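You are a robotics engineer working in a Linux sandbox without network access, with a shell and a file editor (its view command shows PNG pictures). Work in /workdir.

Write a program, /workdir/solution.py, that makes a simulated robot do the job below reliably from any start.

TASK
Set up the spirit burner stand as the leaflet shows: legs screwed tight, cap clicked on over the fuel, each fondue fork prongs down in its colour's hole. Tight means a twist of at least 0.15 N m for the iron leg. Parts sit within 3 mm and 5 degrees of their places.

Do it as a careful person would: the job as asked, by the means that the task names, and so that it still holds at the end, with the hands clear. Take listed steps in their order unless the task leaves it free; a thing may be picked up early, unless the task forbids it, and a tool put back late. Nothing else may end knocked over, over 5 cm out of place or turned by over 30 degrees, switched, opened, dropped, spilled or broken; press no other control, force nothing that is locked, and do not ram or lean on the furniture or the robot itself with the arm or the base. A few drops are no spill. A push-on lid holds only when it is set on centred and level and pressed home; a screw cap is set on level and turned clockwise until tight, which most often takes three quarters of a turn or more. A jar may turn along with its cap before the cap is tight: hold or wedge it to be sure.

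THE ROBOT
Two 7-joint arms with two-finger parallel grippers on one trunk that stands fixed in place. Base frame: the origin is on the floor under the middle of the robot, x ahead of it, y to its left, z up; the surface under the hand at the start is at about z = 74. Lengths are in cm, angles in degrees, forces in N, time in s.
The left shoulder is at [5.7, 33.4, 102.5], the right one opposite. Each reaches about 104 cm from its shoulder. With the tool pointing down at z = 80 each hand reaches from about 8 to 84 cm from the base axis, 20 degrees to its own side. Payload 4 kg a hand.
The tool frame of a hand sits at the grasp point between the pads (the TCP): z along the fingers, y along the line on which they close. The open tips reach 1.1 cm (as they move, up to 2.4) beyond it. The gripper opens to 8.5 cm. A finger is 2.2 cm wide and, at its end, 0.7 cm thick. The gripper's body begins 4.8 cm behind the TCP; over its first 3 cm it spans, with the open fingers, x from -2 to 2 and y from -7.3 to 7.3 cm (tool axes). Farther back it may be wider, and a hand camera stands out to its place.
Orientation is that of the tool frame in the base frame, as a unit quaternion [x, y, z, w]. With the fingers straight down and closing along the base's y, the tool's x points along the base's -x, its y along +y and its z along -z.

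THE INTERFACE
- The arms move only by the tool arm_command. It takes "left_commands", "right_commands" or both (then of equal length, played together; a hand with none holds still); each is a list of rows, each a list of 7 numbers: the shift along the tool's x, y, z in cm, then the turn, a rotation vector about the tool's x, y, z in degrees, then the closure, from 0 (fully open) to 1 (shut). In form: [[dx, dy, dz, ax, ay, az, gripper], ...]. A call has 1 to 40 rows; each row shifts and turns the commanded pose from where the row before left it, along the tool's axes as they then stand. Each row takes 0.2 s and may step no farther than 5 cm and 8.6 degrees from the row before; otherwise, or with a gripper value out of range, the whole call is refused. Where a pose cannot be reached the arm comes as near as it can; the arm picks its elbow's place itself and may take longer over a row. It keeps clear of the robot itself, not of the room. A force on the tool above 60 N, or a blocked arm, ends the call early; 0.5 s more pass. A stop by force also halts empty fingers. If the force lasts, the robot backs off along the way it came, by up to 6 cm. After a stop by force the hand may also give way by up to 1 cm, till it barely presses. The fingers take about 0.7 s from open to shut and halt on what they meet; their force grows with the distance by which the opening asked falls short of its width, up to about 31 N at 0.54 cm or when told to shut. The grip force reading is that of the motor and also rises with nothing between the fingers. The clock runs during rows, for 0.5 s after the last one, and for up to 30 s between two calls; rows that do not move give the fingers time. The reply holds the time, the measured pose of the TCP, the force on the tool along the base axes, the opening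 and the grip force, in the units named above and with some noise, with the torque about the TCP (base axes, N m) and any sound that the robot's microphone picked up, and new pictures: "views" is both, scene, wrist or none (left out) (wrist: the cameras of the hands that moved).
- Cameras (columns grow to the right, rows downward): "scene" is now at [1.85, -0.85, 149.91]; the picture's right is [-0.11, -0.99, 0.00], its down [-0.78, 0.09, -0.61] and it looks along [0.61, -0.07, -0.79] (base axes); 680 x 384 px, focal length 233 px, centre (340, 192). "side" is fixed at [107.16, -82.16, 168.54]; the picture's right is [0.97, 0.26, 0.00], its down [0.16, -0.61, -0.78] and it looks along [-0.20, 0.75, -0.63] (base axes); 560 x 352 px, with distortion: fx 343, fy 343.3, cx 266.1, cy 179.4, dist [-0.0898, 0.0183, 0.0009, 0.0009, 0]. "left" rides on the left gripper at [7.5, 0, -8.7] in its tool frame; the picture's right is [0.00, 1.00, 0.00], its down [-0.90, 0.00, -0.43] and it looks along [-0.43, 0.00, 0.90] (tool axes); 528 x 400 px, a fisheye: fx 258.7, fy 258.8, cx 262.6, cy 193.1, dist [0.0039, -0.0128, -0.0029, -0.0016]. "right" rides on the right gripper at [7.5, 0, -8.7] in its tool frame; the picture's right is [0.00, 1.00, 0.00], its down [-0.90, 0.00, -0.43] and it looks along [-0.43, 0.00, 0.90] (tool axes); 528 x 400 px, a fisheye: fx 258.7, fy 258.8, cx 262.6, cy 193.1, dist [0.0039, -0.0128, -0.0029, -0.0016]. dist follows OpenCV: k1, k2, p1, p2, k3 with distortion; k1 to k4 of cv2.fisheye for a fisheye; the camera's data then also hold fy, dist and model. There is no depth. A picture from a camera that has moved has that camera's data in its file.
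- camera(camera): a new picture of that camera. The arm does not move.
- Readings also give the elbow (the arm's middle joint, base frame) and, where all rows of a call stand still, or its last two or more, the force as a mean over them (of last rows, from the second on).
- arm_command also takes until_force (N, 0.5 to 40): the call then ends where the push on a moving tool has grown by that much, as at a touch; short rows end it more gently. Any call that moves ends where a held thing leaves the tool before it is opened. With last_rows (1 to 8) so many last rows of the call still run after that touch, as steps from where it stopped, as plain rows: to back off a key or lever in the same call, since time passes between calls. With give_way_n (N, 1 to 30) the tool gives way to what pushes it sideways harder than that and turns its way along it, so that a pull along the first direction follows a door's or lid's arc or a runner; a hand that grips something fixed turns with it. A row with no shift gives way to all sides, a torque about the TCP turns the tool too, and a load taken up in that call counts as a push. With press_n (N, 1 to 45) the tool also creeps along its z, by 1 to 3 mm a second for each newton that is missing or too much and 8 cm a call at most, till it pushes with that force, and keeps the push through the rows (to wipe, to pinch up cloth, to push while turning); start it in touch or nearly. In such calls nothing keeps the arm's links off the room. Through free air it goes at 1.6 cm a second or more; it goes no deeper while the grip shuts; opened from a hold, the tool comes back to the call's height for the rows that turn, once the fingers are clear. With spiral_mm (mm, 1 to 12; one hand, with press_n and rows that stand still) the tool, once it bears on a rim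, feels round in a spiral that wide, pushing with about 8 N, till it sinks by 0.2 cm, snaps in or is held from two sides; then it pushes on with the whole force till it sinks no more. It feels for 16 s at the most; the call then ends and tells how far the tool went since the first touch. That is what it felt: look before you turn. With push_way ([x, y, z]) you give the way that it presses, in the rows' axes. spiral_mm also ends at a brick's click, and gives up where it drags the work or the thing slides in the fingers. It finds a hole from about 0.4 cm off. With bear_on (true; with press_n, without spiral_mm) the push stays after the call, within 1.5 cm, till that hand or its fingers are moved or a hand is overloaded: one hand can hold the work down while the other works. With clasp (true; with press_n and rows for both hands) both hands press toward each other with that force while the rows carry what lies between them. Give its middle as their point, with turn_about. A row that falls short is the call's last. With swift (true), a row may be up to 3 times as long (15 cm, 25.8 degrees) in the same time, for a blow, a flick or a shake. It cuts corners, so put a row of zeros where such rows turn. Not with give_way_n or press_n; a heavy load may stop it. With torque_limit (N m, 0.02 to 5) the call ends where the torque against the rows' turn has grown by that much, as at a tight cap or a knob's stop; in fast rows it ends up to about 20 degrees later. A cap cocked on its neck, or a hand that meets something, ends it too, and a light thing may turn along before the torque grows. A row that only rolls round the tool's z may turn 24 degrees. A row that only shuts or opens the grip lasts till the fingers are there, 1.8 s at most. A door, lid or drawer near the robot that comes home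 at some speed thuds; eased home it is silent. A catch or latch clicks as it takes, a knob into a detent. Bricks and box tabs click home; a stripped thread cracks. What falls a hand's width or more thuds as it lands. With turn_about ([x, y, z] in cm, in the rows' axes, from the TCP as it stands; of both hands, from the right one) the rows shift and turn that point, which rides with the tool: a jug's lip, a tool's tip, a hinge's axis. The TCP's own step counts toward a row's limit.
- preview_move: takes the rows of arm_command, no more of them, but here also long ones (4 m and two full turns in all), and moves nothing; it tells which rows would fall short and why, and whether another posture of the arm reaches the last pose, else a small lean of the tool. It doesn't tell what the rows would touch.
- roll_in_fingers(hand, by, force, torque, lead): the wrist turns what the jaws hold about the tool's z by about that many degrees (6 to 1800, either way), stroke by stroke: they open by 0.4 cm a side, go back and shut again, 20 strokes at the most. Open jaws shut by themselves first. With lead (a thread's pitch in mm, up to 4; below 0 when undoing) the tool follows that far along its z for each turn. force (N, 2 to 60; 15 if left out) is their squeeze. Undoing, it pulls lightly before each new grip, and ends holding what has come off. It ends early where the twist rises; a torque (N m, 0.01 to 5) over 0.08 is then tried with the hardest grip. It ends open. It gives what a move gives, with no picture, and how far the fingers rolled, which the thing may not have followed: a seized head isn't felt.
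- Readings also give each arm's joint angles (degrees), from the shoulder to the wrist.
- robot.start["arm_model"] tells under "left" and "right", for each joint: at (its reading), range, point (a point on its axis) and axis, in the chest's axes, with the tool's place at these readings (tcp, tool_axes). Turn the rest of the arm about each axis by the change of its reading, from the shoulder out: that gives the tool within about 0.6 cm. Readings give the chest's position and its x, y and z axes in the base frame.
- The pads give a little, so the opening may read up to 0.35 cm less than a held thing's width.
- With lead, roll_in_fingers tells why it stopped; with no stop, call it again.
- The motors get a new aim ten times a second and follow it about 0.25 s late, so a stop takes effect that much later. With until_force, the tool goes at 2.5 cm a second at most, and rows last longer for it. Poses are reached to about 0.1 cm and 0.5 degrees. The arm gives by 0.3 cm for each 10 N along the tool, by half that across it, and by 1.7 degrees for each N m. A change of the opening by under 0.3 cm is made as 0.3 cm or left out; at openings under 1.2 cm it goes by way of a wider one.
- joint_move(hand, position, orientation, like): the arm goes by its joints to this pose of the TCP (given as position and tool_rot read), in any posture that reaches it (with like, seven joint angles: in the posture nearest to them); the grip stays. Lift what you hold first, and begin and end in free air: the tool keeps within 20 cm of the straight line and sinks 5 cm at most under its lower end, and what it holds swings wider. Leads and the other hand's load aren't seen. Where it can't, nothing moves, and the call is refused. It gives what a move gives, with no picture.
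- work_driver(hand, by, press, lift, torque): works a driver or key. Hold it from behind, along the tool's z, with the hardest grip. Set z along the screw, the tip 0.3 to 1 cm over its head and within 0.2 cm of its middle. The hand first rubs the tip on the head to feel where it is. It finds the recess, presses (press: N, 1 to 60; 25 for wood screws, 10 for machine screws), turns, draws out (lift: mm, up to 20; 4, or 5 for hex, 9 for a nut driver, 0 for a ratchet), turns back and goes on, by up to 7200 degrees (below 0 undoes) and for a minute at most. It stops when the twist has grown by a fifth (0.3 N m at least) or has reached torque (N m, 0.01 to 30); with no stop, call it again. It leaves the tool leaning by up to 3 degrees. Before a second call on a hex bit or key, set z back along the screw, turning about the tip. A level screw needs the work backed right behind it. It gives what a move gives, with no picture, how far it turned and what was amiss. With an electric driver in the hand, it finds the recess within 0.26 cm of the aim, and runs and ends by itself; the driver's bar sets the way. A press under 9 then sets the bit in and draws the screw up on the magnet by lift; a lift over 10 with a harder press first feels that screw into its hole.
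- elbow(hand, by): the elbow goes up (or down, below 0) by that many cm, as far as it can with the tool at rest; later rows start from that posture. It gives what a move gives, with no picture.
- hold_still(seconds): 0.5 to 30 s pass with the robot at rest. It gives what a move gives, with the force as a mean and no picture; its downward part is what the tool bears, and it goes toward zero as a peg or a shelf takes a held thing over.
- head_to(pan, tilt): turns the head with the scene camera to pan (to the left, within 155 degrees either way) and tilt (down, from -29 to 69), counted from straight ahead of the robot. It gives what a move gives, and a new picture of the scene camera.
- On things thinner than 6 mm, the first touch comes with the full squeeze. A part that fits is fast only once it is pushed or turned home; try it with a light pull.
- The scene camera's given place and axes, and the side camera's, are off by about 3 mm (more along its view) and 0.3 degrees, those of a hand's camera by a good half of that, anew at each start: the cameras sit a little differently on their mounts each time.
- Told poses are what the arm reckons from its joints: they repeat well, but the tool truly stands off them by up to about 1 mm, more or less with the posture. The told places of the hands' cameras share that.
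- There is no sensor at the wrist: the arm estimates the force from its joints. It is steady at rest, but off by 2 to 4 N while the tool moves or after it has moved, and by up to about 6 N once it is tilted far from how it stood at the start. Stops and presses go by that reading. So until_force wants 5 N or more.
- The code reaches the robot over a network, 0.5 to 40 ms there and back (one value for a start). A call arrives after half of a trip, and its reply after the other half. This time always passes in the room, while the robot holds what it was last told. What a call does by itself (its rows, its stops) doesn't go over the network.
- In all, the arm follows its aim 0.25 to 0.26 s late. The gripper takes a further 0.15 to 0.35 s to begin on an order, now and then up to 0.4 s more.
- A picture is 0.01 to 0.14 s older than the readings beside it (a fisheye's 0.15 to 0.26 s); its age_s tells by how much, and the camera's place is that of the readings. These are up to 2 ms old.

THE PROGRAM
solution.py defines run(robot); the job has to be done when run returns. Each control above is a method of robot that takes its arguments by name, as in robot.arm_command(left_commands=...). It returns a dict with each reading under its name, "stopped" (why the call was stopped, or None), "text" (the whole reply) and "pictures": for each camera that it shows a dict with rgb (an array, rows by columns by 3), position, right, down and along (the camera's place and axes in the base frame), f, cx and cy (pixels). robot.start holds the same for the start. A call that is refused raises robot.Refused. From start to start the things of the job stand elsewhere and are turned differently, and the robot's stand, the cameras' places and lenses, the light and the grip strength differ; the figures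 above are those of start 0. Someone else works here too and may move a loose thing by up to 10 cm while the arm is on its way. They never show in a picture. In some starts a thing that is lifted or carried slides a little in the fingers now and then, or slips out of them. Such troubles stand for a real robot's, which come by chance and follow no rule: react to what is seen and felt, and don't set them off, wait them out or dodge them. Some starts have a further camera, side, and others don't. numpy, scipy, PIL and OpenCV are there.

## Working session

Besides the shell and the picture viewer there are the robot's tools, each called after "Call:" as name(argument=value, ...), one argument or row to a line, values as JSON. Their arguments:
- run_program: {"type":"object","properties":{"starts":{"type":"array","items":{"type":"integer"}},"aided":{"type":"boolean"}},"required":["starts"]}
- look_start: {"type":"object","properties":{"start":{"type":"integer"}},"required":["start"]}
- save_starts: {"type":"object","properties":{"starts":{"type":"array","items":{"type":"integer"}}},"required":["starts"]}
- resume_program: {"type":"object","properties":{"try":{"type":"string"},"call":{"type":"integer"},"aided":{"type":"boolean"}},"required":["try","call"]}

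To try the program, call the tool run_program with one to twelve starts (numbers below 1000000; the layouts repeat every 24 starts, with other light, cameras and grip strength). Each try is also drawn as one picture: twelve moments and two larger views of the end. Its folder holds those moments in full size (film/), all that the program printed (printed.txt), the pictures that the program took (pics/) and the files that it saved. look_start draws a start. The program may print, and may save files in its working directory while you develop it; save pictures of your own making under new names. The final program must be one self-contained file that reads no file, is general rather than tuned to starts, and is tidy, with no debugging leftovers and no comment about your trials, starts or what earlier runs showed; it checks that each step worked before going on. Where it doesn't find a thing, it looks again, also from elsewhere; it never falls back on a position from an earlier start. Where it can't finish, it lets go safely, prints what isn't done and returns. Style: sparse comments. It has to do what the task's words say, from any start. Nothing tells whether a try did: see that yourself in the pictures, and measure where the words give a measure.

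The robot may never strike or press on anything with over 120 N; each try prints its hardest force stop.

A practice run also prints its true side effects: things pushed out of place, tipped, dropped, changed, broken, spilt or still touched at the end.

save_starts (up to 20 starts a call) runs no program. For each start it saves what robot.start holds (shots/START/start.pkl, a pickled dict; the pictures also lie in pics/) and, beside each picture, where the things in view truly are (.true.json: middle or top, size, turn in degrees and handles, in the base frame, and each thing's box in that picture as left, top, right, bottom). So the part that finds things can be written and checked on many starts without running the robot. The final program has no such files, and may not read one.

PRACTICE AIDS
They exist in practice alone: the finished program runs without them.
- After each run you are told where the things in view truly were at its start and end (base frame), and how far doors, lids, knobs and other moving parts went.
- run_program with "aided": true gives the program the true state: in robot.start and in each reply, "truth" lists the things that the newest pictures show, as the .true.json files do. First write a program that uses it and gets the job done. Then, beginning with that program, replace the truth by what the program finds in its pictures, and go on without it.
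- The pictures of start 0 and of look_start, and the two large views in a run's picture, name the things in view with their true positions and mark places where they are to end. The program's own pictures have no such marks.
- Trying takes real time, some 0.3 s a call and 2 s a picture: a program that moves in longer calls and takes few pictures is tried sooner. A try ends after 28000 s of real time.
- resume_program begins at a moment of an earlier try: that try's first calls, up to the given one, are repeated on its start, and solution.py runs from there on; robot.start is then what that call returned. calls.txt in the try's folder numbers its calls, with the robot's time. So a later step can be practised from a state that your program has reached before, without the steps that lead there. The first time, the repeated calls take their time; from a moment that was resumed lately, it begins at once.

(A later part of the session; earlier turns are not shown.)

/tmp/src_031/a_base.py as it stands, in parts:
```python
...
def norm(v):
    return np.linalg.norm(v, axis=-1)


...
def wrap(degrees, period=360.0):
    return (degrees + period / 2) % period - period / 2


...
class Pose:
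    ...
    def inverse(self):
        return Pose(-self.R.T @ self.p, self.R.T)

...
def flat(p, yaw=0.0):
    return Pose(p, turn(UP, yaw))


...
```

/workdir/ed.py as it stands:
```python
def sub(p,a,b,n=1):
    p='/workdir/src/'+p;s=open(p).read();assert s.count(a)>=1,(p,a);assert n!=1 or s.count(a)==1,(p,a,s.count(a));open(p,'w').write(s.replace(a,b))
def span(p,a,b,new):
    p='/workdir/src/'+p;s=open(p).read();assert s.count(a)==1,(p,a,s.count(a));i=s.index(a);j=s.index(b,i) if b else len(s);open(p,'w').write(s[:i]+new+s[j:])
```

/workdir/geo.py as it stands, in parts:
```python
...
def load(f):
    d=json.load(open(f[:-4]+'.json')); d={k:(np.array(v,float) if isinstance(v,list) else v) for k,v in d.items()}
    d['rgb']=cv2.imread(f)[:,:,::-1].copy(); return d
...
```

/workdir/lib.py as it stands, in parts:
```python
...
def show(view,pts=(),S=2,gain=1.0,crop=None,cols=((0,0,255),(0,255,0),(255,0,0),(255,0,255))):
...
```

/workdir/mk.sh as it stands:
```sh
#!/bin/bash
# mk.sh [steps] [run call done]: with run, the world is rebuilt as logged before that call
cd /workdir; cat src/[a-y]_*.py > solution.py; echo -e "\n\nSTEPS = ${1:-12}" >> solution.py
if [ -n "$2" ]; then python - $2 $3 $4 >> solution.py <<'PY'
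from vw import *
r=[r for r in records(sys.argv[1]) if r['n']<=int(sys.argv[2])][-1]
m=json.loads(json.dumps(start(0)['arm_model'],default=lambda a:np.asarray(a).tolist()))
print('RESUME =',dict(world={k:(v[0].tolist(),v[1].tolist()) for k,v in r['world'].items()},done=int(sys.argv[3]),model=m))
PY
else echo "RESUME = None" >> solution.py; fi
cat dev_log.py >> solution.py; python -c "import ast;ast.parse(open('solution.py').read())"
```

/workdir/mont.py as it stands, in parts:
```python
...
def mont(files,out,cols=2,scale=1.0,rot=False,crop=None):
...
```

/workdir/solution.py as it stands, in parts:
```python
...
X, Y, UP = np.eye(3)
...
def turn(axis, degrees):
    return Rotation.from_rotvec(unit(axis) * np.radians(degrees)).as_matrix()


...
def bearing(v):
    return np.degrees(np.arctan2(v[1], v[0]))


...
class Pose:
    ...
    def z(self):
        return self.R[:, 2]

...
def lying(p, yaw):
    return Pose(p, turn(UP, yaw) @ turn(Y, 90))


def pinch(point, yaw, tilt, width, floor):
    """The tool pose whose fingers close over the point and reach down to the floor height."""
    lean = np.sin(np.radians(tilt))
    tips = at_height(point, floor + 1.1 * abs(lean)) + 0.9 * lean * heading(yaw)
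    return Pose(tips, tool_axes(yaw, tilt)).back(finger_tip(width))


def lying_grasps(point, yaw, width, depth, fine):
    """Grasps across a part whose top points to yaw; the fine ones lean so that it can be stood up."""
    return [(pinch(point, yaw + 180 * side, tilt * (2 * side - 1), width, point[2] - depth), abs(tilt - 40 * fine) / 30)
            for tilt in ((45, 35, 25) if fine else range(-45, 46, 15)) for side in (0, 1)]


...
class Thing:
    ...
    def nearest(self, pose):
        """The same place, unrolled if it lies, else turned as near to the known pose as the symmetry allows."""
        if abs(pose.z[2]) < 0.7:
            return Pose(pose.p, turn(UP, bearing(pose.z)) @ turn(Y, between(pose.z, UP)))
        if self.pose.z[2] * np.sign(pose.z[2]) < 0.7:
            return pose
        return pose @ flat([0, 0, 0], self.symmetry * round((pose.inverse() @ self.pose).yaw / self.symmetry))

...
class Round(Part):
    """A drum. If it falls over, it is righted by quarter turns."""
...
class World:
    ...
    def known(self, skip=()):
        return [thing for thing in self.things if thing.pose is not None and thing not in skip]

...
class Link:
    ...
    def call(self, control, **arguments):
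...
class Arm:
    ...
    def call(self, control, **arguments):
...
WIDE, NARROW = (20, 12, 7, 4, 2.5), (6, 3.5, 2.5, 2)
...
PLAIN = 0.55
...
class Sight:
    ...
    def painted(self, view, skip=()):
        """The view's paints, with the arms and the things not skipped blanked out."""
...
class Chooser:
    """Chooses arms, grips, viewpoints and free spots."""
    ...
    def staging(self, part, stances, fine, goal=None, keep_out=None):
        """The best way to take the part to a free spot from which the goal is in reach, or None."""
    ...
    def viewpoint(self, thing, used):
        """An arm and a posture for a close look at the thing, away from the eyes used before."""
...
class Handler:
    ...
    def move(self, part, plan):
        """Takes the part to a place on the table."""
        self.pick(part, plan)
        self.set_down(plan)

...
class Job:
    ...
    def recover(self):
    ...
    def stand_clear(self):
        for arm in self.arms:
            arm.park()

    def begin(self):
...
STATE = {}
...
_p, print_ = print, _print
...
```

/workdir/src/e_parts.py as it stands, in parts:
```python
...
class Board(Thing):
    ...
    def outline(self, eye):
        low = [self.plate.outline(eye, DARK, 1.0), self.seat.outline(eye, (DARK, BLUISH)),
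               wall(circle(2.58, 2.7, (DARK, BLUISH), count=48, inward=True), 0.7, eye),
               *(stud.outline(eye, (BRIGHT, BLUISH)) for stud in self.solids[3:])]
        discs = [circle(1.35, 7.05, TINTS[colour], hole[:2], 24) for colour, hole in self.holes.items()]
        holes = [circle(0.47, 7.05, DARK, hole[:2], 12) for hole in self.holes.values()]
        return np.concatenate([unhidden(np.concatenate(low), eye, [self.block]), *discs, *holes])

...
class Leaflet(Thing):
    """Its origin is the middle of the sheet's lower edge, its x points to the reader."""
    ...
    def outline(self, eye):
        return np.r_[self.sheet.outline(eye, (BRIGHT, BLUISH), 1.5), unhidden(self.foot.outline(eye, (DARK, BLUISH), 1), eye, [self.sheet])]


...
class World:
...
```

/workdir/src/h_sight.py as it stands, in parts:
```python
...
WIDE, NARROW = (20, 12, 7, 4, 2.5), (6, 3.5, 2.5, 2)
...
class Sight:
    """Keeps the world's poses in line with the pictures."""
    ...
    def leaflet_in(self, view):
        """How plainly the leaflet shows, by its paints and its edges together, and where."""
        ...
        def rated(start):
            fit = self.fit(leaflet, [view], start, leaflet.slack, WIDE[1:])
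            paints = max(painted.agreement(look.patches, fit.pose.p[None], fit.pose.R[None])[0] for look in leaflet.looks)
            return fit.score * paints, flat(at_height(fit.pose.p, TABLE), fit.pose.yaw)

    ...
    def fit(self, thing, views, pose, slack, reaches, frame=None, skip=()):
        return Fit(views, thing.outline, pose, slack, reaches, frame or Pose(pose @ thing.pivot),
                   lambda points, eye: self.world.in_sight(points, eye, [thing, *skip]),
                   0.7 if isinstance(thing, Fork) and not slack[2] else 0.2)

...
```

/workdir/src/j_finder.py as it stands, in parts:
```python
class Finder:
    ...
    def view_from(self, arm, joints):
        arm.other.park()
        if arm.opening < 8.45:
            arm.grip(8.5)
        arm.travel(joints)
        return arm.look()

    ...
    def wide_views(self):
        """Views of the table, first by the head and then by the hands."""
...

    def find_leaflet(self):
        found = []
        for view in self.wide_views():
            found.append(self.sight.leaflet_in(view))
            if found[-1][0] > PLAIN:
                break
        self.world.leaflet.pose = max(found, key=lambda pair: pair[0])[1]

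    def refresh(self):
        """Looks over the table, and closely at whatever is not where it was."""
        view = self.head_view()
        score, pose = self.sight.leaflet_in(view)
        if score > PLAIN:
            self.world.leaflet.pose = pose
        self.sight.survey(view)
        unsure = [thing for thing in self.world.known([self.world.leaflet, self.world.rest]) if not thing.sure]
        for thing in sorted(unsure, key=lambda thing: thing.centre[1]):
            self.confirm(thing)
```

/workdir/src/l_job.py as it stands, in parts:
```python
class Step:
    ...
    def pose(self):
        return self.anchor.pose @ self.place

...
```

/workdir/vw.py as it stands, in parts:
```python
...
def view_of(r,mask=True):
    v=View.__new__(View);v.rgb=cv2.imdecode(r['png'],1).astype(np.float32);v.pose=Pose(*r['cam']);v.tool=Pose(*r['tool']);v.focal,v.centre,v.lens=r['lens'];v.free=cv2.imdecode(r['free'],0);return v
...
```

Call:
run_program(
  starts=[126,97,35,23,1046,1073,1021,30,1105,1081,112,2],
  aided=true,
)

```text
start 126: the program ran to its end; ended at 64 s after 57 calls; force stops 0; side effects: none; picture: runs/038_start126/film.png
truly, at the start (base frame, cm): fondue board middle [69.5, -4.2, 77.5], turned 90.0 degrees; burner cup middle [52.5, -1.7, 75.2], turned -62.0 degrees; fuel tin middle [74.5, 36.6, 75.4], turned -50.0 degrees; pot ring middle [86.1, -39.8, 74.7], turned -18.0 degrees; small caquelon middle [47.9, -48.2, 77.4], turned -46.0 degrees; red dipping fork middle [65.3, 15.1, 76.1], turned 98.0 degrees; yellow dipping fork middle [64.7, 19.3, 76.1], turned 98.0 degrees; green dipping fork middle [64.1, 23.5, 76.1], turned 98.0 degrees; blue dipping fork middle [63.5, 27.6, 76.1], turned 98.0 degrees; iron leg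 middle [68.2, -24.0, 75.3], turned -55.0 degrees; iron leg middle [51.5, -13.0, 75.3], turned -127.0 degrees; iron leg middle [88.6, -13.3, 75.3], turned 115.0 degrees; burner cap middle [46.5, 30.6, 75.1], turned 141.0 degrees; leaflet middle [36.1, -4.5, 87.3], turned 90.0 degrees; fork rest middle [66.4, 21.7, 75.0], turned 98.0 degrees
truly, at the end (base frame, cm): fondue board middle [69.5, -4.2, 77.5], turned 90.0 degrees; burner cup middle [52.5, -1.7, 75.2], turned -62.0 degrees; fuel tin middle [74.5, 36.6, 75.4], turned -50.0 degrees; pot ring middle [86.1, -39.8, 74.7], turned -18.0 degrees; small caquelon middle [47.9, -48.2, 77.4], turned -46.0 degrees; red dipping fork middle [65.3, 15.1, 76.1], turned 98.0 degrees; yellow dipping fork middle [64.7, 19.3, 76.1], turned 98.0 degrees; green dipping fork middle [64.1, 23.5, 76.1], turned 98.0 degrees; blue dipping fork middle [63.5, 27.6, 76.1], turned 98.0 degrees; iron leg middle [68.2, -24.0, 75.3], turned -55.0 degrees; iron leg middle [51.5, -13.0, 75.3], turned -127.0 degrees; iron leg middle [88.6, -13.3, 75.3], turned 115.0 degrees; burner cap middle [46.5, 30.6, 75.1], turned 141.0 degrees
9

start 97: the program ran to its end; ended at 65 s after 57 calls; force stops 0; side effects: none; picture: runs/038_start97/film.png
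truly, at the start (base frame, cm): fondue board middle [58.1, -3.5, 77.5], turned -175.0 degrees; burner cup middle [50.7, 19.5, 75.2], turned 121.0 degrees; fuel tin middle [51.6, 28.1, 75.4], turned -75.0 degrees; pot ring middle [71.3, -48.3, 74.7], turned 60.0 degrees; small caquelon middle [40.2, -45.2, 77.4], turned -90.0 degrees; red dipping fork middle [68.8, 16.6, 76.1], turned 88.0 degrees; yellow dipping fork middle [68.9, 20.8, 76.1], turned 88.0 degrees; green dipping fork middle [69.1, 25.0, 76.1], turned 88.0 degrees; blue dipping fork middle [69.3, 29.2, 76.1], turned 88.0 degrees; iron leg middle [80.1, -8.4, 75.3], turned -12.0 degrees; iron leg middle [73.1, -30.0, 75.3], turned -171.0 degrees; iron leg middle [54.1, -51.4, 75.3], turned -11.0 degrees; burner cap middle [39.9, 30.7, 75.1], turned 67.0 degrees; leaflet middle [31.1, -9.5, 87.3], turned 90.0 degrees; fork rest middle [71.0, 22.8, 75.0], turned 88.0 degrees
truly, at the end (base frame, cm): fondue board middle [58.1, -3.5, 77.5], turned -175.0 degrees; burner cup middle [50.7, 19.5, 75.2], turned 121.0 degrees; fuel tin middle [51.6, 28.1, 75.4], turned -75.0 degrees; pot ring middle [71.3, -48.3, 74.7], turned 60.0 degrees; small caquelon middle [40.2, -45.2, 77.4], turned -90.0 degrees; red dipping fork middle [68.8, 16.6, 76.1], turned 88.0 degrees; yellow dipping fork middle [68.9, 20.8, 76.1], turned 88.0 degrees; green dipping fork middle [69.1, 25.0, 76.1], turned 88.0 degrees; blue dipping fork middle [69.3, 29.2, 76.1], turned 88.0 degrees; iron leg middle [80.1, -8.4, 75.3], turned -12.0 degrees; iron leg middle [73.1, -30.0, 75.3], turned -171.0 degrees; iron leg middle [54.1, -51.4, 75.3], turned -11.0 degrees; burner cap middle [39.9, 30.7, 75.1], turned 67.0 degrees
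9

start 35: the program ran to its end; ended at 65 s after 58 calls; force stops 0; side effects: none; picture: runs/038_start35/film.png
truly, at the start (base frame, cm): fondue board middle [52.0, 9.5, 77.5], turned 162.0 degrees; burner cup middle [84.1, -13.0, 75.2], turned -133.0 degrees; fuel tin middle [49.1, -28.7, 75.4], turned -110.0 degrees; pot ring middle [47.5, 41.4, 74.7], turned -53.0 degrees; small caquelon middle [80.3, 59.3, 77.4], turned 114.0 degrees; red dipping fork middle [66.2, -7.6, 76.1], turned -90.0 degrees; yellow dipping fork middle [66.1, -11.8, 76.1], turned -90.0 degrees; green dipping fork middle [66.1, -16.0, 76.1], turned -90.0 degrees; blue dipping fork middle [66.1, -20.2, 76.1], turned -90.0 degrees; iron leg middle [66.3, 40.7, 75.3], turned 81.0 degrees; iron leg middle [76.4, 24.2, 75.3], turned -157.0 degrees; iron leg middle [82.8, 40.9, 75.3], turned 155.0 degrees; burner cap middle [68.0, -33.1, 75.1], turned -137.0 degrees; fork rest middle [64.1, -13.8, 75.0], turned -90.0 degrees
truly, at the end (base frame, cm): fondue board middle [52.0, 9.5, 77.5], turned 162.0 degrees; burner cup middle [84.1, -13.0, 75.2], turned -133.0 degrees; fuel tin middle [49.1, -28.7, 75.4], turned -110.0 degrees; pot ring middle [47.5, 41.4, 74.7], turned -53.0 degrees; small caquelon middle [80.3, 59.3, 77.4], turned 114.0 degrees; red dipping fork middle [66.2, -7.6, 76.1], turned -90.0 degrees; yellow dipping fork middle [66.1, -11.8, 76.1], turned -90.0 degrees; green dipping fork middle [66.1, -16.0, 76.1], turned -90.0 degrees; blue dipping fork middle [66.1, -20.2, 76.1], turned -90.0 degrees; iron leg middle [66.3, 40.7, 75.3], turned 81.0 degrees; iron leg middle [76.4, 24.2, 75.3], turned -157.0 degrees; iron leg middle [82.8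, 40.9, 75.3], turned 155.0 degrees; burner cap middle [68.0, -33.1, 75.1], turned -137.0 degrees
9

start 23: the program ran to its end; ended at 66 s after 58 calls; force stops 0; side effects: none; picture: runs/038_start23/film.png
truly, at the start (base frame, cm): fondue board middle [61.6, 0.1, 77.5], turned -93.0 degrees; burner cup middle [90.8, -27.5, 75.2], turned -111.0 degrees; fuel tin middle [78.9, 3.8, 75.4], turned -11.0 degrees; pot ring middle [54.9, 41.3, 74.7], turned 47.0 degrees; small caquelon middle [80.9, 43.4, 77.4], turned -50.0 degrees; red dipping fork middle [64.8, -20.8, 76.1], turned -84.0 degrees; yellow dipping fork middle [65.2, -24.9, 76.1], turned -84.0 degrees; green dipping fork middle [65.6, -29.1, 76.1], turned -84.0 degrees; blue dipping fork middle [66.0, -33.3, 76.1], turned -84.0 degrees; iron leg middle [75.6, 19.5, 75.3], turned 86.0 degrees; iron leg middle [61.0, 25.3, 75.3], turned 159.0 degrees; iron leg middle [47.1, -1.3, 75.3], turned 98.0 degrees; burner cap middle [58.5, -43.6, 75.1], turned -58.0 degrees; fork rest middle [63.4, -27.2, 75.0], turned -84.0 degrees
truly, at the end (base frame, cm): fondue board middle [61.6, 0.1, 77.5], turned -93.0 degrees; burner cup middle [90.8, -27.5, 75.2], turned -111.0 degrees; fuel tin middle [78.9, 3.8, 75.4], turned -11.0 degrees; pot ring middle [54.9, 41.3, 74.7], turned 47.0 degrees; small caquelon middle [80.9, 43.4, 77.4], turned -50.0 degrees; red dipping fork middle [64.8, -20.8, 76.1], turned -84.0 degrees; yellow dipping fork middle [65.2, -24.9, 76.1], turned -84.0 degrees; green dipping fork middle [65.6, -29.1, 76.1], turned -84.0 degrees; blue dipping fork middle [66.0, -33.3, 76.1], turned -84.0 degrees; iron leg middle [75.6, 19.5, 75.3], turned 86.0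 degrees; iron leg middle [61.0, 25.3, 75.3], turned 159.0 degrees; iron leg middle [47.1, -1.3, 75.3], turned 98.0 degrees; burner cap middle [58.5, -43.6, 75.1], turned -58.0 degrees
9

start 1046: the program ran to its end; ended at 64 s after 57 calls; force stops 0; side effects: none; picture: runs/038_start1046/film.png
truly, at the start (base frame, cm): fondue board middle [52.4, 1.9, 77.5], turned -82.0 degrees; burner cup middle [74.9, -7.6, 75.2], turned -117.0 degrees; fuel tin middle [71.6, -20.1, 75.4], turned -73.0 degrees; pot ring middle [47.4, 36.9, 74.7], turned -154.0 degrees; small caquelon middle [83.0, 41.2, 77.4], turned -87.0 degrees; red dipping fork middle [55.6, -18.4, 76.1], turned -99.0 degrees; yellow dipping fork middle [55.0, -22.6, 76.1], turned -99.0 degrees; green dipping fork middle [54.3, -26.7, 76.1], turned -99.0 degrees; blue dipping fork middle [53.7, -30.9, 76.1], turned -99.0 degrees; iron leg middle [39.2, 21.9, 75.3], turned -29.0 degrees; iron leg middle [67.9, 13.9, 75.3], turned -102.0 degrees; iron leg middle [70.5, 3.4, 75.3], turned 25.0 degrees; burner cap middle [79.6, -33.4, 75.1], turned -138.0 degrees; fork rest middle [52.7, -24.3, 75.0], turned -99.0 degrees
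truly, at the end (base frame, cm): fondue board middle [52.4, 1.9, 77.5], turned -82.0 degrees; burner cup middle [74.9, -7.6, 75.2], turned -117.0 degrees; fuel tin middle [71.6, -20.1, 75.4], turned -73.0 degrees; pot ring middle [47.4, 36.9, 74.7], turned -154.0 degrees; small caquelon middle [83.0, 41.2, 77.4], turned -87.0 degrees; red dipping fork middle [55.6, -18.4, 76.1], turned -99.0 degrees; yellow dipping fork middle [55.0, -22.6, 76.1], turned -99.0 degrees; green dipping fork middle [54.3, -26.7, 76.1], turned -99.0 degrees; blue dipping fork middle [53.7, -30.9, 76.1], turned -99.0 degrees; iron leg middle [39.2, 21.9, 75.3], turned -29.0 degrees; iron leg middle [67.9, 13.9, 75.3], turned -102.0 degrees; iron leg middle [70.5, 3.4, 75.3], turned 25.0 degrees; burner cap middle [79.6, -33.4, 75.1], turned -138.0 degrees
9

start 1073: the program ran to its end; ended at 65 s after 57 calls; force stops 0; side effects: none; picture: runs/038_start1073/film.png
truly, at the start (base frame, cm): fondue board middle [64.5, -9.2, 77.5], turned 90.0 degrees; burner cup middle [52.2, 36.8, 75.2], turned -118.0 degrees; fuel tin middle [70.1, 33.5, 75.4], turned 107.0 degrees; pot ring middle [65.3, -33.2, 74.7], turned -177.0 degrees; small caquelon middle [48.9, -40.1, 77.4], turned -90.0 degrees; red dipping fork middle [69.0, 12.9, 76.1], turned 87.0 degrees; yellow dipping fork middle [69.2, 17.0, 76.1], turned 87.0 degrees; green dipping fork middle [69.4, 21.2, 76.1], turned 87.0 degrees; blue dipping fork middle [69.6, 25.4, 76.1], turned 87.0 degrees; iron leg middle [81.3, 3.4, 75.3], turned 74.0 degrees; iron leg middle [83.3, -26.6, 75.3], turned -59.0 degrees; iron leg middle [50.0, -12.7, 75.3], turned 78.0 degrees; burner cap middle [29.6, 22.8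, 75.1], turned -19.0 degrees; leaflet middle [35.7, -3.9, 87.3], turned 87.0 degrees; fork rest middle [71.3, 19.0, 75.0], turned 87.0 degrees
truly, at the end (base frame, cm): fondue board middle [64.5, -9.2, 77.5], turned 90.0 degrees; burner cup middle [52.2, 36.8, 75.2], turned -118.0 degrees; fuel tin middle [70.1, 33.5, 75.4], turned 107.0 degrees; pot ring middle [65.3, -33.2, 74.7], turned -177.0 degrees; small caquelon middle [48.9, -40.1, 77.4], turned -90.0 degrees; red dipping fork middle [69.0, 12.9, 76.1], turned 87.0 degrees; yellow dipping fork middle [69.2, 17.0, 76.1], turned 87.0 degrees; green dipping fork middle [69.4, 21.2, 76.1], turned 87.0 degrees; blue dipping fork middle [69.6, 25.4, 76.1], turned 87.0 degrees; iron leg middle [81.3, 3.4, 75.3], turned 74.0 degrees; iron leg middle [83.3, -26.6, 75.3], turned -59.0 degrees; iron leg middle [50.0, -12.7, 75.3], turned 78.0 degrees; burner cap middle [29.6, 22.8, 75.1], turned -19.0 degrees
9

start 1021: the program ran to its end; ended at 78 s after 60 calls; force stops 0; side effects: none; picture: runs/038_start1021/film.png
truly, at the start (base frame, cm): fondue board middle [62.5, -0.9, 77.5], turned 87.0 degrees; burner cup middle [41.2, 29.8, 75.2], turned 167.0 degrees; fuel tin middle [75.5, 40.8, 75.4], turned -117.0 degrees; pot ring middle [79.4, -40.5, 74.7], turned -67.0 degrees; small caquelon middle [41.5, -39.5, 77.4], turned 84.0 degrees; red dipping fork middle [68.3, 17.7, 76.1], turned 89.0 degrees; yellow dipping fork middle [68.4, 21.9, 76.1], turned 89.0 degrees; green dipping fork middle [68.4, 26.1, 76.1], turned 89.0 degrees; blue dipping fork middle [68.5, 30.3, 76.1], turned 89.0 degrees; iron leg middle [85.6, -4.8, 75.3], turned -52.0 degrees; iron leg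 middle [75.2, -24.1, 75.3], turned -134.0 degrees; iron leg middle [56.9, -24.0, 75.3], turned -12.0 degrees; burner cap middle [46.2, -2.2, 75.1], turned -125.0 degrees; leaflet middle [31.1, -4.5, 87.3], turned 90.0 degrees
truly, at the end (base frame, cm): fondue board middle [62.5, -0.9, 77.5], turned 87.0 degrees; burner cup middle [41.2, 29.8, 75.2], turned 167.0 degrees; fuel tin middle [75.5, 40.8, 75.4], turned -117.0 degrees; pot ring middle [79.4, -40.5, 74.7], turned -67.0 degrees; small caquelon middle [41.5, -39.5, 77.4], turned 84.0 degrees; red dipping fork middle [68.3, 17.7, 76.1], turned 89.0 degrees; yellow dipping fork middle [68.4, 21.9, 76.1], turned 89.0 degrees; green dipping fork middle [68.4, 26.1, 76.1], turned 89.0 degrees; blue dipping fork middle [68.5, 30.3, 76.1], turned 89.0 degrees; iron leg middle [85.6, -4.8, 75.3], turned -52.0 degrees; iron leg middle [75.2, -24.1, 75.3], turned -134.0 degrees; iron leg middle [56.9, -24.0, 75.3], turned -12.0 degrees; burner cap middle [46.2, -2.2, 75.1], turned -125.0 degrees
9

start 30: the program ran to its end; ended at 66 s after 58 calls; force stops 0; side effects: none; picture: runs/038_start30/film.png
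truly, at the start (base frame, cm): fondue board middle [69.5, -4.2, 77.5], turned 90.0 degrees; burner cup middle [52.5, -1.8, 75.2], turned -62.0 degrees; fuel tin middle [74.5, 36.6, 75.4], turned -50.0 degrees; pot ring middle [86.1, -39.9, 74.7], turned -18.0 degrees; small caquelon middle [47.8, -48.2, 77.4], turned -46.0 degrees; red dipping fork middle [65.3, 15.1, 76.1], turned 98.0 degrees; yellow dipping fork middle [64.7, 19.3, 76.1], turned 98.0 degrees; green dipping fork middle [64.1, 23.4, 76.1], turned 98.0 degrees; blue dipping fork middle [63.6, 27.6, 76.1], turned 98.0 degrees; iron leg middle [68.2, -24.1, 75.3], turned -55.0 degrees; iron leg middle [51.5, -13.1, 75.3], turned -127.0 degrees; iron leg middle [88.6, -13.3, 75.3], turned 115.0 degrees; burner cap middle [46.5, 30.6, 75.1], turned 141.0 degrees; leaflet middle [36.1, -4.5, 87.3], turned 90.0 degrees; fork rest middle [66.4, 21.6, 75.0], turned 98.0 degrees
truly, at the end (base frame, cm): fondue board middle [69.5, -4.2, 77.5], turned 90.0 degrees; burner cup middle [52.5, -1.8, 75.2], turned -62.0 degrees; fuel tin middle [74.5, 36.6, 75.4], turned -50.0 degrees; pot ring middle [86.1, -39.9, 74.7], turned -18.0 degrees; small caquelon middle [47.8, -48.2, 77.4], turned -46.0 degrees; red dipping fork middle [65.3, 15.1, 76.1], turned 98.0 degrees; yellow dipping fork middle [64.7, 19.3, 76.1], turned 98.0 degrees; green dipping fork middle [64.1, 23.4, 76.1], turned 98.0 degrees; blue dipping fork middle [63.6, 27.6, 76.1], turned 98.0 degrees; iron leg middle [68.2, -24.1, 75.3], turned -55.0 degrees; iron leg middle [51.5, -13.1, 75.3], turned -127.0 degrees; iron leg middle [88.6, -13.3, 75.3], turned 115.0 degrees; burner cap middle [46.5, 30.6, 75.1], turned 141.0 degrees
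9

start 1105: the program ran to its end; ended at 65 s after 58 calls; force stops 0; side effects: none; picture: runs/038_start1105/film.png
truly, at the start (base frame, cm): fondue board middle [58.1, -3.5, 77.5], turned -175.0 degrees; burner cup middle [50.7, 19.5, 75.2], turned 121.0 degrees; fuel tin middle [51.6, 28.1, 75.4], turned -75.0 degrees; pot ring middle [71.3, -48.2, 74.7], turned 60.0 degrees; small caquelon middle [40.2, -45.2, 77.4], turned -90.0 degrees; red dipping fork middle [68.8, 16.6, 76.1], turned 88.0 degrees; yellow dipping fork middle [68.9, 20.8, 76.1], turned 88.0 degrees; green dipping fork middle [69.1, 25.0, 76.1], turned 88.0 degrees; blue dipping fork middle [69.3, 29.2, 76.1], turned 88.0 degrees; iron leg middle [80.1, -8.3, 75.3], turned -12.0 degrees; iron leg middle [73.1, -30.0, 75.3], turned -171.0 degrees; iron leg middle [54.1, -51.4, 75.3], turned -11.0 degrees; burner cap middle [39.9, 30.8, 75.1], turned 67.0 degrees; leaflet middle [31.1, -9.5, 87.3], turned 90.0 degrees; fork rest middle [71.0, 22.9, 75.0], turned 88.0 degrees
truly, at the end (base frame, cm): fondue board middle [58.1, -3.5, 77.5], turned -175.0 degrees; burner cup middle [50.7, 19.5, 75.2], turned 121.0 degrees; fuel tin middle [51.6, 28.1, 75.4], turned -75.0 degrees; pot ring middle [71.3, -48.2, 74.7], turned 60.0 degrees; small caquelon middle [40.2, -45.2, 77.4], turned -90.0 degrees; red dipping fork middle [68.8, 16.6, 76.1], turned 88.0 degrees; yellow dipping fork middle [68.9, 20.8, 76.1], turned 88.0 degrees; green dipping fork middle [69.1, 25.0, 76.1], turned 88.0 degrees; blue dipping fork middle [69.3, 29.2, 76.1], turned 88.0 degrees; iron leg middle [80.1, -8.3, 75.3], turned -12.0 degrees; iron leg middle [73.1, -30.0, 75.3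], turned -171.0 degrees; iron leg middle [54.1, -51.4, 75.3], turned -11.0 degrees; burner cap middle [39.9, 30.8, 75.1], turned 67.0 degrees
9

start 1081: the program ran to its end; ended at 63 s after 57 calls; force stops 0; side effects: none; picture: runs/038_start1081/film.png
truly, at the start (base frame, cm): fondue board middle [58.1, -3.5, 77.5], turned -175.0 degrees; burner cup middle [50.7, 19.5, 75.2], turned 121.0 degrees; fuel tin middle [51.6, 28.1, 75.4], turned -75.0 degrees; pot ring middle [71.3, -48.2, 74.7], turned 60.0 degrees; small caquelon middle [40.2, -45.2, 77.4], turned -90.0 degrees; red dipping fork middle [68.8, 16.6, 76.1], turned 88.0 degrees; yellow dipping fork middle [68.9, 20.8, 76.1], turned 88.0 degrees; green dipping fork middle [69.1, 25.0, 76.1], turned 88.0 degrees; blue dipping fork middle [69.3, 29.2, 76.1], turned 88.0 degrees; iron leg middle [80.1, -8.3, 75.3], turned -12.0 degrees; iron leg middle [73.1, -30.0, 75.3], turned -171.0 degrees; iron leg middle [54.1, -51.4, 75.3], turned -11.0 degrees; burner cap middle [39.9, 30.8, 75.1], turned 67.0 degrees; leaflet middle [31.1, -9.5, 87.3], turned 90.0 degrees; fork rest middle [71.0, 22.9, 75.0], turned 88.0 degrees
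truly, at the end (base frame, cm): fondue board middle [58.1, -3.5, 77.5], turned -175.0 degrees; burner cup middle [50.7, 19.5, 75.2], turned 121.0 degrees; fuel tin middle [51.6, 28.1, 75.4], turned -75.0 degrees; pot ring middle [71.3, -48.2, 74.7], turned 60.0 degrees; small caquelon middle [40.2, -45.2, 77.4], turned -90.0 degrees; red dipping fork middle [68.8, 16.6, 76.1], turned 88.0 degrees; yellow dipping fork middle [68.9, 20.8, 76.1], turned 88.0 degrees; green dipping fork middle [69.1, 25.0, 76.1], turned 88.0 degrees; blue dipping fork middle [69.3, 29.2, 76.1], turned 88.0 degrees; iron leg middle [80.1, -8.3, 75.3], turned -12.0 degrees; iron leg middle [73.1, -30.0, 75.3], turned -171.0 degrees; iron leg middle [54.1, -51.4, 75.3], turned -11.0 degrees; burner cap middle [39.9, 30.8, 75.1], turned 67.0 degrees
9

start 112: the program ran to its end; ended at 65 s after 57 calls; force stops 0; side effects: none; picture: runs/038_start112/film.png
truly, at the start (base frame, cm): fondue board middle [53.1, 0.7, 77.5], turned 97.0 degrees; burner cup middle [70.5, -10.2, 75.2], turned -39.0 degrees; fuel tin middle [83.6, -29.1, 75.4], turned -75.0 degrees; pot ring middle [45.7, 43.9, 74.7], turned 41.0 degrees; small caquelon middle [80.5, 40.0, 77.4], turned 173.0 degrees; red dipping fork middle [58.8, -19.0, 76.1], turned -86.0 degrees; yellow dipping fork middle [59.1, -23.2, 76.1], turned -86.0 degrees; green dipping fork middle [59.4, -27.4, 76.1], turned -86.0 degrees; blue dipping fork middle [59.6, -31.5, 76.1], turned -86.0 degrees; iron leg middle [57.0, 21.2, 75.3], turned 59.0 degrees; iron leg middle [71.3, 5.6, 75.3], turned 168.0 degrees; iron leg middle [39.0, 22.0, 75.3], turned 129.0 degrees; burner cap middle [77.9, -42.5,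 75.1], turned 26.0 degrees; fork rest middle [57.2, -25.4, 75.0], turned -86.0 degrees
truly, at the end (base frame, cm): fondue board middle [53.1, 0.7, 77.5], turned 97.0 degrees; burner cup middle [70.5, -10.2, 75.2], turned -39.0 degrees; fuel tin middle [83.6, -29.1, 75.4], turned -75.0 degrees; pot ring middle [45.7, 43.9, 74.7], turned 41.0 degrees; small caquelon middle [80.5, 40.0, 77.4], turned 173.0 degrees; red dipping fork middle [58.8, -19.0, 76.1], turned -86.0 degrees; yellow dipping fork middle [59.1, -23.2, 76.1], turned -86.0 degrees; green dipping fork middle [59.4, -27.4, 76.1], turned -86.0 degrees; blue dipping fork middle [59.6, -31.5, 76.1], turned -86.0 degrees; iron leg middle [57.0, 21.2, 75.3], turned 59.0 degrees; iron leg middle [71.3, 5.6, 75.3], turned 168.0 degrees; iron leg middle [39.0, 22.0, 75.3], turned 129.0 degrees; burner cap middle [77.9, -42.5, 75.1], turned 26.0 degrees
9

start 2: the program ran to its end; ended at 65 s after 58 calls; force stops 0; side effects: none; picture: runs/038_start2/film.png
truly, at the start (base frame, cm): fondue board middle [63.4, -2.4, 77.5], turned 91.0 degrees; burner cup middle [47.5, 2.6, 75.2], turned 8.0 degrees; fuel tin middle [44.1, 24.4, 75.4], turned -71.0 degrees; pot ring middle [76.3, -35.3, 74.7], turned 75.0 degrees; small caquelon middle [50.1, -42.6, 77.4], turned 84.0 degrees; red dipping fork middle [68.5, 18.2, 76.1], turned 73.0 degrees; yellow dipping fork middle [69.7, 22.2, 76.1], turned 73.0 degrees; green dipping fork middle [70.9, 26.2, 76.1], turned 73.0 degrees; blue dipping fork middle [72.1, 30.2, 76.1], turned 73.0 degrees; iron leg middle [78.1, -2.0, 75.3], turned -111.0 degrees; iron leg middle [82.0, -17.2, 75.3], turned -144.0 degrees; iron leg middle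 [69.1, -21.6, 75.3], turned 144.0 degrees; burner cap middle [57.2, 41.7, 75.1], turned -89.0 degrees; leaflet middle [32.6, -2.9, 87.3], turned 90.0 degrees; fork rest middle [72.2, 23.6, 75.0], turned 73.0 degrees
truly, at the end (base frame, cm): fondue board middle [63.4, -2.4, 77.5], turned 91.0 degrees; burner cup middle [47.5, 2.6, 75.2], turned 8.0 degrees; fuel tin middle [44.1, 24.4, 75.4], turned -71.0 degrees; pot ring middle [76.3, -35.3, 74.7], turned 75.0 degrees; small caquelon middle [50.1, -42.6, 77.4], turned 84.0 degrees; red dipping fork middle [68.5, 18.2, 76.1], turned 73.0 degrees; yellow dipping fork middle [69.7, 22.2, 76.1], turned 73.0 degrees; green dipping fork middle [70.9, 26.2, 76.1], turned 73.0 degrees; blue dipping fork middle [72.1, 30.2, 76.1], turned 73.0 degrees; iron leg middle [78.1, -2.0, 75.3], turned -111.0 degrees; iron leg middle [82.0, -17.2, 75.3], turned -144.0 degrees; iron leg middle [69.1, -21.6, 75.3], turned 144.0 degrees; burner cap middle [57.2, 41.7, 75.1], turned -89.0 degrees
9
```

```bash
cd /workdir && cat > t66.py <<'E'
from vw import *
C=pickle.load(open('leaf.pkl','rb'))
def leaf(s):
    P=[c for c in C if int(c[0][1:])%24==s%24];return Pose(np.median([c[10] for c in P],0),P[0][11])
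def wides(pat='038*'):
    for d in sorted(glob.glob('runs/'+pat)):
        s=int(d.split('start')[-1])
        yield s,[(view_of(r),r['bounds']) for r in pickle.load(open(d+'/wide.pkl','rb'))]
if __name__=='__main__':
  for s,V in list(wides())[int(sys.argv[1])::2]:
    r=leaf(s);out=[]
    for v,b in V:
        w=World();w.low,w.high=b;sc,p=Sight(w).leaflet_in(v)
        out.append(f"{sc:.2f}/{norm(p.p-r.p)+abs(wrap(p.yaw-r.yaw))/3:.0f}".ljust(8))
    print(str(s).ljust(5),int(r.p[0]>60),*out,flush=True)
E
(timeout 500 python t66.py 0 > /tmp/m0 2>&1 & timeout 500 python t66.py 1 > /tmp/m1 2>&1; wait); cat /tmp/m0 /tmp/m1; python - <<'E'
from t66 import *
W=dict(wides());ims=[]
for s in (126,35,1073):
    for v,b in W[s][3:]:
        r=leaf(s);L=Leaflet('l');ims.append(cv2.resize(show(v,[r@L.outline(r.inverse()@v.pose.p)[:,:3]],1),None,fx=.6,fy=.6,interpolation=cv2.INTER_AREA))
mont(ims,'v/a.png',6)
E
```

```text
1021  0 0.82/0   0.40/1   0.73/0   0.24/20  0.21/76  0.17/67  0.58/0   0.23/3   0.19/65 
1073  0 0.77/0   0.81/0   0.73/0   0.33/21  0.22/89  0.25/66  0.54/0   0.21/61  0.15/54 
1105  0 0.81/0   0.36/1   0.80/0   0.29/61  0.35/105 0.19/76  0.57/0   0.46/1   0.28/86 
126   0 0.22/93  0.17/100 0.19/45  0.32/62  0.41/1   0.26/47  0.54/0   0.30/2   0.21/58 
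23    1 0.60/1   0.46/1   0.70/1   0.20/63  0.19/46  0.46/1   0.45/1   0.35/98  0.17/59 
35    1 0.65/2   0.72/2   0.73/1   0.22/54  0.56/1   0.67/1   0.17/47  0.53/112 0.26/42 
1046  1 0.91/2   0.90/2   0.88/2   0.19/54  0.50/2   0.67/2   0.28/75  0.16/72  0.43/1  
1081  0 0.52/1   0.24/16  0.78/1   0.18/99  0.39/105 0.22/69  0.59/0   0.50/0   0.33/130
112   1 0.53/1   0.52/1   0.60/1   0.18/61  0.19/47  0.52/1   0.16/72  0.31/98  0.35/64 
2     0 0.53/1   0.80/1   0.81/0   0.38/0   0.36/132 0.36/122 0.57/1   0.39/0   0.23/70 
30    0 0.92/1   0.90/1   0.92/1   0.36/96  0.16/68  0.17/68  0.47/0   0.42/0   0.18/71 
97    0 0.82/1   0.47/0   0.84/0   0.31/80  0.20/98  0.17/50  0.56/0   0.50/0   0.22/83 
```

View /workdir/v/a.png

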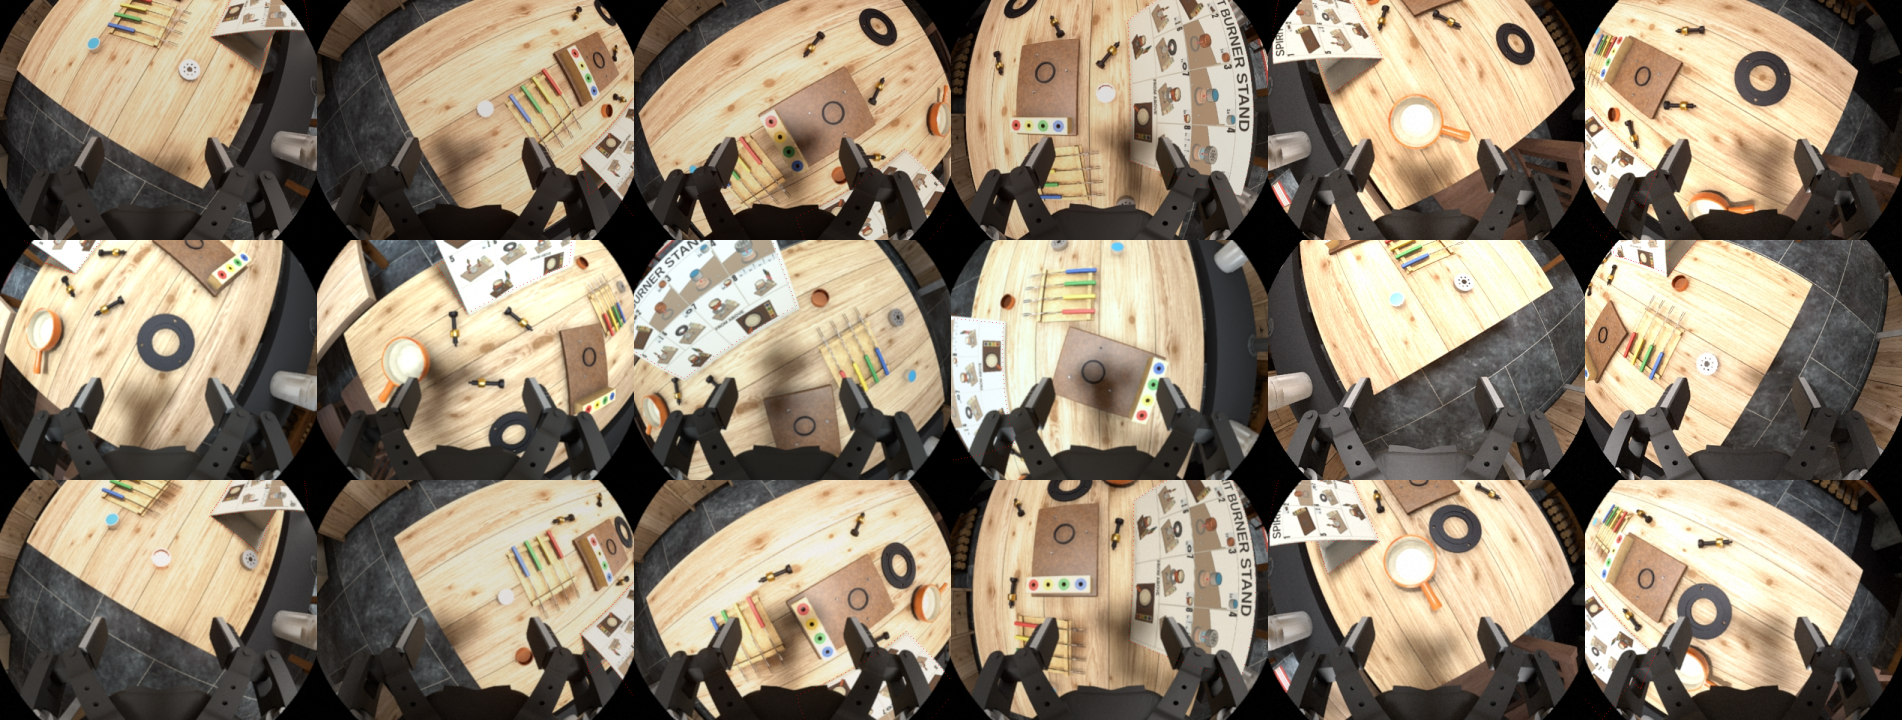

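```bash
cd /workdir && cat > /tmp/e3.py <<'E'
from ed import *
sub('h_sight.py','return fit.score * paints, flat(','return min(fit.score, fit.matched / 80) * paints, flat(')
E
PYTHONPATH=. python /tmp/e3.py; (timeout 500 python t66.py 0 > /tmp/m0 2>&1 & timeout 500 python t66.py 1 > /tmp/m1 2>&1; wait); cat /tmp/m0 /tmp/m1
```

```text
1021  0 0.82/0   0.40/1   0.73/0   0.24/20  0.21/76  0.17/67  0.32/0   0.23/3   0.19/65 
1073  0 0.77/0   0.81/0   0.73/0   0.32/21  0.22/89  0.25/66  0.44/0   0.20/60  0.15/54 
1105  0 0.81/0   0.36/1   0.80/0   0.19/61  0.22/105 0.19/76  0.35/0   0.46/1   0.28/86 
126   0 0.19/100 0.17/100 0.19/45  0.22/62  0.20/1   0.26/47  0.44/0   0.30/2   0.21/58 
23    1 0.60/1   0.46/1   0.70/1   0.20/63  0.19/46  0.35/1   0.24/1   0.22/98  0.14/67 
35    1 0.65/2   0.72/2   0.73/1   0.18/54  0.54/1   0.50/1   0.17/47  0.53/112 0.26/42 
1046  1 0.91/2   0.90/2   0.88/2   0.19/54  0.48/2   0.51/2   0.28/75  0.16/72  0.35/1  
1081  0 0.52/1   0.24/16  0.78/1   0.18/99  0.25/105 0.22/69  0.36/0   0.50/0   0.18/130
112   1 0.53/1   0.52/1   0.60/1   0.18/61  0.19/47  0.44/1   0.16/72  0.18/98  0.27/53 
2     0 0.53/1   0.80/1   0.81/0   0.36/0   0.27/65  0.22/66  0.37/1   0.39/0   0.23/70 
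30    0 0.92/1   0.90/1   0.92/1   0.23/96  0.16/68  0.17/68  0.38/0   0.42/0   0.18/71 
97    0 0.82/1   0.47/0   0.84/0   0.31/80  0.20/98  0.17/50  0.34/0   0.50/0   0.22/83 
```

```bash
cd /workdir && cat > /tmp/e3.py <<'E'
from ed import *
sub('h_sight.py','return min(fit.score, fit.matched / 80) * paints, flat(','return fit.score * paints, flat(')
E
PYTHONPATH=. python /tmp/e3.py; cat > t67.py <<'E'
from t66 import *
for s,V in list(wides())[int(sys.argv[1])::2]:
    r=leaf(s);out=[];w=World();w.low,w.high=V[0][1];S=Sight(w);views=[v for v,_ in V]
    for v in views:
        sc,p=S.leaflet_in(v);f=S.fit(w.leaflet,views,p,w.leaflet.slack,WIDE[2:]);g=S.fit(w.leaflet,views[3:],p,w.leaflet.slack,WIDE[2:])
        out.append(f"{f.score:.2f},{g.score:.2f}/{norm(f.pose.p-r.p)+abs(wrap(f.pose.yaw-r.yaw))/3:.0f}".ljust(13))
    print(str(s).ljust(5),*out,flush=True)
E
(timeout 500 python t67.py 0 > /tmp/m0 2>&1 & timeout 500 python t67.py 1 > /tmp/m1 2>&1; wait); cat /tmp/m0 /tmp/m1
```

```text
1021  0.68,0.79/1   0.70,0.79/0   0.69,0.79/1   0.22,0.18/20  0.27,0.35/75  0.28,0.31/67  0.69,0.79/1   0.40,0.57/3   0.32,0.29/65 
1073  0.64,0.85/0   0.63,0.85/0   0.63,0.85/0   0.21,0.20/21  0.43,0.31/89  0.18,0.20/66  0.64,0.85/0   0.18,0.18/62  0.22,0.13/54 
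1105  0.80,0.70/0   0.76,0.70/0   0.80,0.70/0   0.16,0.18/61  0.43,0.71/106 0.21,0.34/75  0.80,0.70/0   0.80,0.71/0   0.38,0.33/86 
126   0.47,0.96/93  0.19,0.14/100 0.20,0.22/45  0.17,0.20/62  0.58,0.75/1   0.19,0.21/47  0.57,0.75/0   0.57,0.74/1   0.20,0.22/58 
23    0.76,0.76/1   0.77,0.75/1   0.76,0.75/1   0.24,0.21/62  0.26,0.22/46  0.76,0.75/1   0.76,0.75/1   0.49,0.78/98  0.33,0.29/59 
35    0.80,0.87/1   0.80,0.87/1   0.80,0.87/1   0.21,0.21/54  0.80,0.87/1   0.80,0.87/1   0.21,0.23/48  0.39,0.59/112 0.25,0.17/43 
1046  0.80,0.81/1   0.80,0.81/1   0.80,0.81/1   0.28,0.31/53  0.80,0.81/1   0.80,0.81/1   0.22,0.20/74  0.25,0.21/72  0.80,0.81/1  
1081  0.65,0.70/1   0.28,0.22/16  0.63,0.71/1   0.22,0.21/99  0.44,0.72/105 0.33,0.35/69  0.56,0.71/0   0.56,0.71/0   0.39,0.74/129
112   0.76,0.81/1   0.75,0.81/1   0.76,0.81/1   0.26,0.28/61  0.21,0.20/47  0.76,0.81/1   0.21,0.18/72  0.53,0.77/97  0.34,0.64/64 
2     0.52,0.82/1   0.74,0.83/0   0.75,0.82/0   0.75,0.83/0   0.37,0.60/131 0.49,0.69/122 0.74,0.83/0   0.74,0.83/0   0.30,0.30/69 
30    0.60,0.74/1   0.62,0.74/1   0.60,0.74/1   0.48,0.62/95  0.24,0.18/67  0.20,0.22/68  0.60,0.74/1   0.63,0.74/1   0.29,0.32/70 
97    0.79,0.75/1   0.80,0.75/1   0.79,0.75/1   0.33,0.29/80  0.33,0.26/98  0.23,0.24/50  0.80,0.75/1   0.80,0.75/1   0.26,0.27/83 
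```

```bash
cd /workdir && cat > /tmp/e3.py <<'E'
from ed import *
span('j_finder.py','    def find_leaflet','    def refresh','''    def find_leaflet(self):
        """Looks with the hands too unless the head sees it plainly; takes the sighting that the views bear out best."""
        leaflet, views, found = self.world.leaflet, [], []
        for view in self.wide_views():
            views.append(view)
            found.append(self.sight.leaflet_in(view))
            if found[-1][0] > PLAIN and view.tool is None:
                break
        scores = [score * self.sight.fit(leaflet, views, pose, leaflet.slack, NARROW).score for score, pose in found]
        leaflet.pose = found[np.argmax(scores)][1]

''')
E
PYTHONPATH=. python /tmp/e3.py; cat > x_flip.py <<'E'

def run(robot):
    job = STATE["job"] = Job(robot); STATE["link"] = job.link
    w, ch, out = job.world, job.chooser, []
    job.begin(); job.finder.refresh()
    _locate, _grasps = Sight.locate, Round.grasps
    def locate(self, thing, view, reach=13):
        if isinstance(thing, Round) and thing.pose.z[2] < 0.7:
            save(view, "close", thing); return True
        return _locate(self, thing, view, reach)
    def save(v, kind, thing=None):
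        out.append(dict(png=cv2.imencode(".png", v.rgb.astype(np.uint8))[1], free=cv2.imencode(".png", v.free)[1], cam=(v.pose.p, v.pose.R), kind=kind, n=STATE["n"],
                        name=thing.name if thing else "board", tool=(v.pose.p, v.pose.R), lens=(v.focal, v.centre, v.lens), bounds=(w.low, w.high), truth=STATE.get("truth"),
                        world={t.name: (t.pose.p, t.pose.R) for t in w.known()}))
        pickle.dump(out, open("wide.pkl", "wb"))
    def grasps(self, pose, fine):
        if pose.z[2] > 0.7:
            return [(pinch(pose.p, pose.yaw + yaw, tilt, self.width, pose.p[2] + 0.3), 0) for yaw in range(0, 360, 30) for tilt in (45, -45)]
        if pose.z[2] > -0.7:
            return lying_grasps(pose @ ((self.height - 1.7) * UP), bearing(pose.z) + 180, self.width, 1.4, True)
        return _grasps(self, pose, fine)
    Sight.locate, Round.grasps = locate, grasps
    onward = Chooser.onward
    Chooser.onward = lambda self, part, poses, goal: np.zeros(len(poses))
    parts = (w.tin, w.cup, w.cap)
    for stance in ("side", "down"):
        for part in parts:
            if stance == "side": st = lambda spot: [lying(spot + part.width / 2 * UP, yaw) @ flat([0, 0, 0], roll) for yaw in range(0, 360, 30) for roll in range(0, 360, 30)]
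            else: st = lambda spot: [Pose(spot + part.height * UP, turn(UP, yaw) @ turn(X, 180)) for yaw in range(0, 360, 30)]
            try:
                plan = ch.staging(part, st, False)
                job.handler.move(part, plan)
                part.pose = part.nearest(part.pose)
                used = []
                for _ in range(3):
                    arm, joints = ch.viewpoint(part, used); v = job.finder.view_from(arm, joints); used.append(v.pose.p); save(v, "view", part)
            except Exception: _p(traceback.format_exc()[-300:]); job.recover()
        for v in job.finder.wide_views(): save(job.sight.painted(v, w.things).view, "wide")
        job.stand_clear()
        _p(stance, STATE["n"], [(t["name"], t["centre"], t["tilt"]) for t in job.link.call("camera", camera="scene")["truth"] if t["name"].split()[-1] in ("tin", "cup", "cap")])
E
./mk.sh 12 && cat x_flip.py >> solution.py
```

```text
(no output)
```

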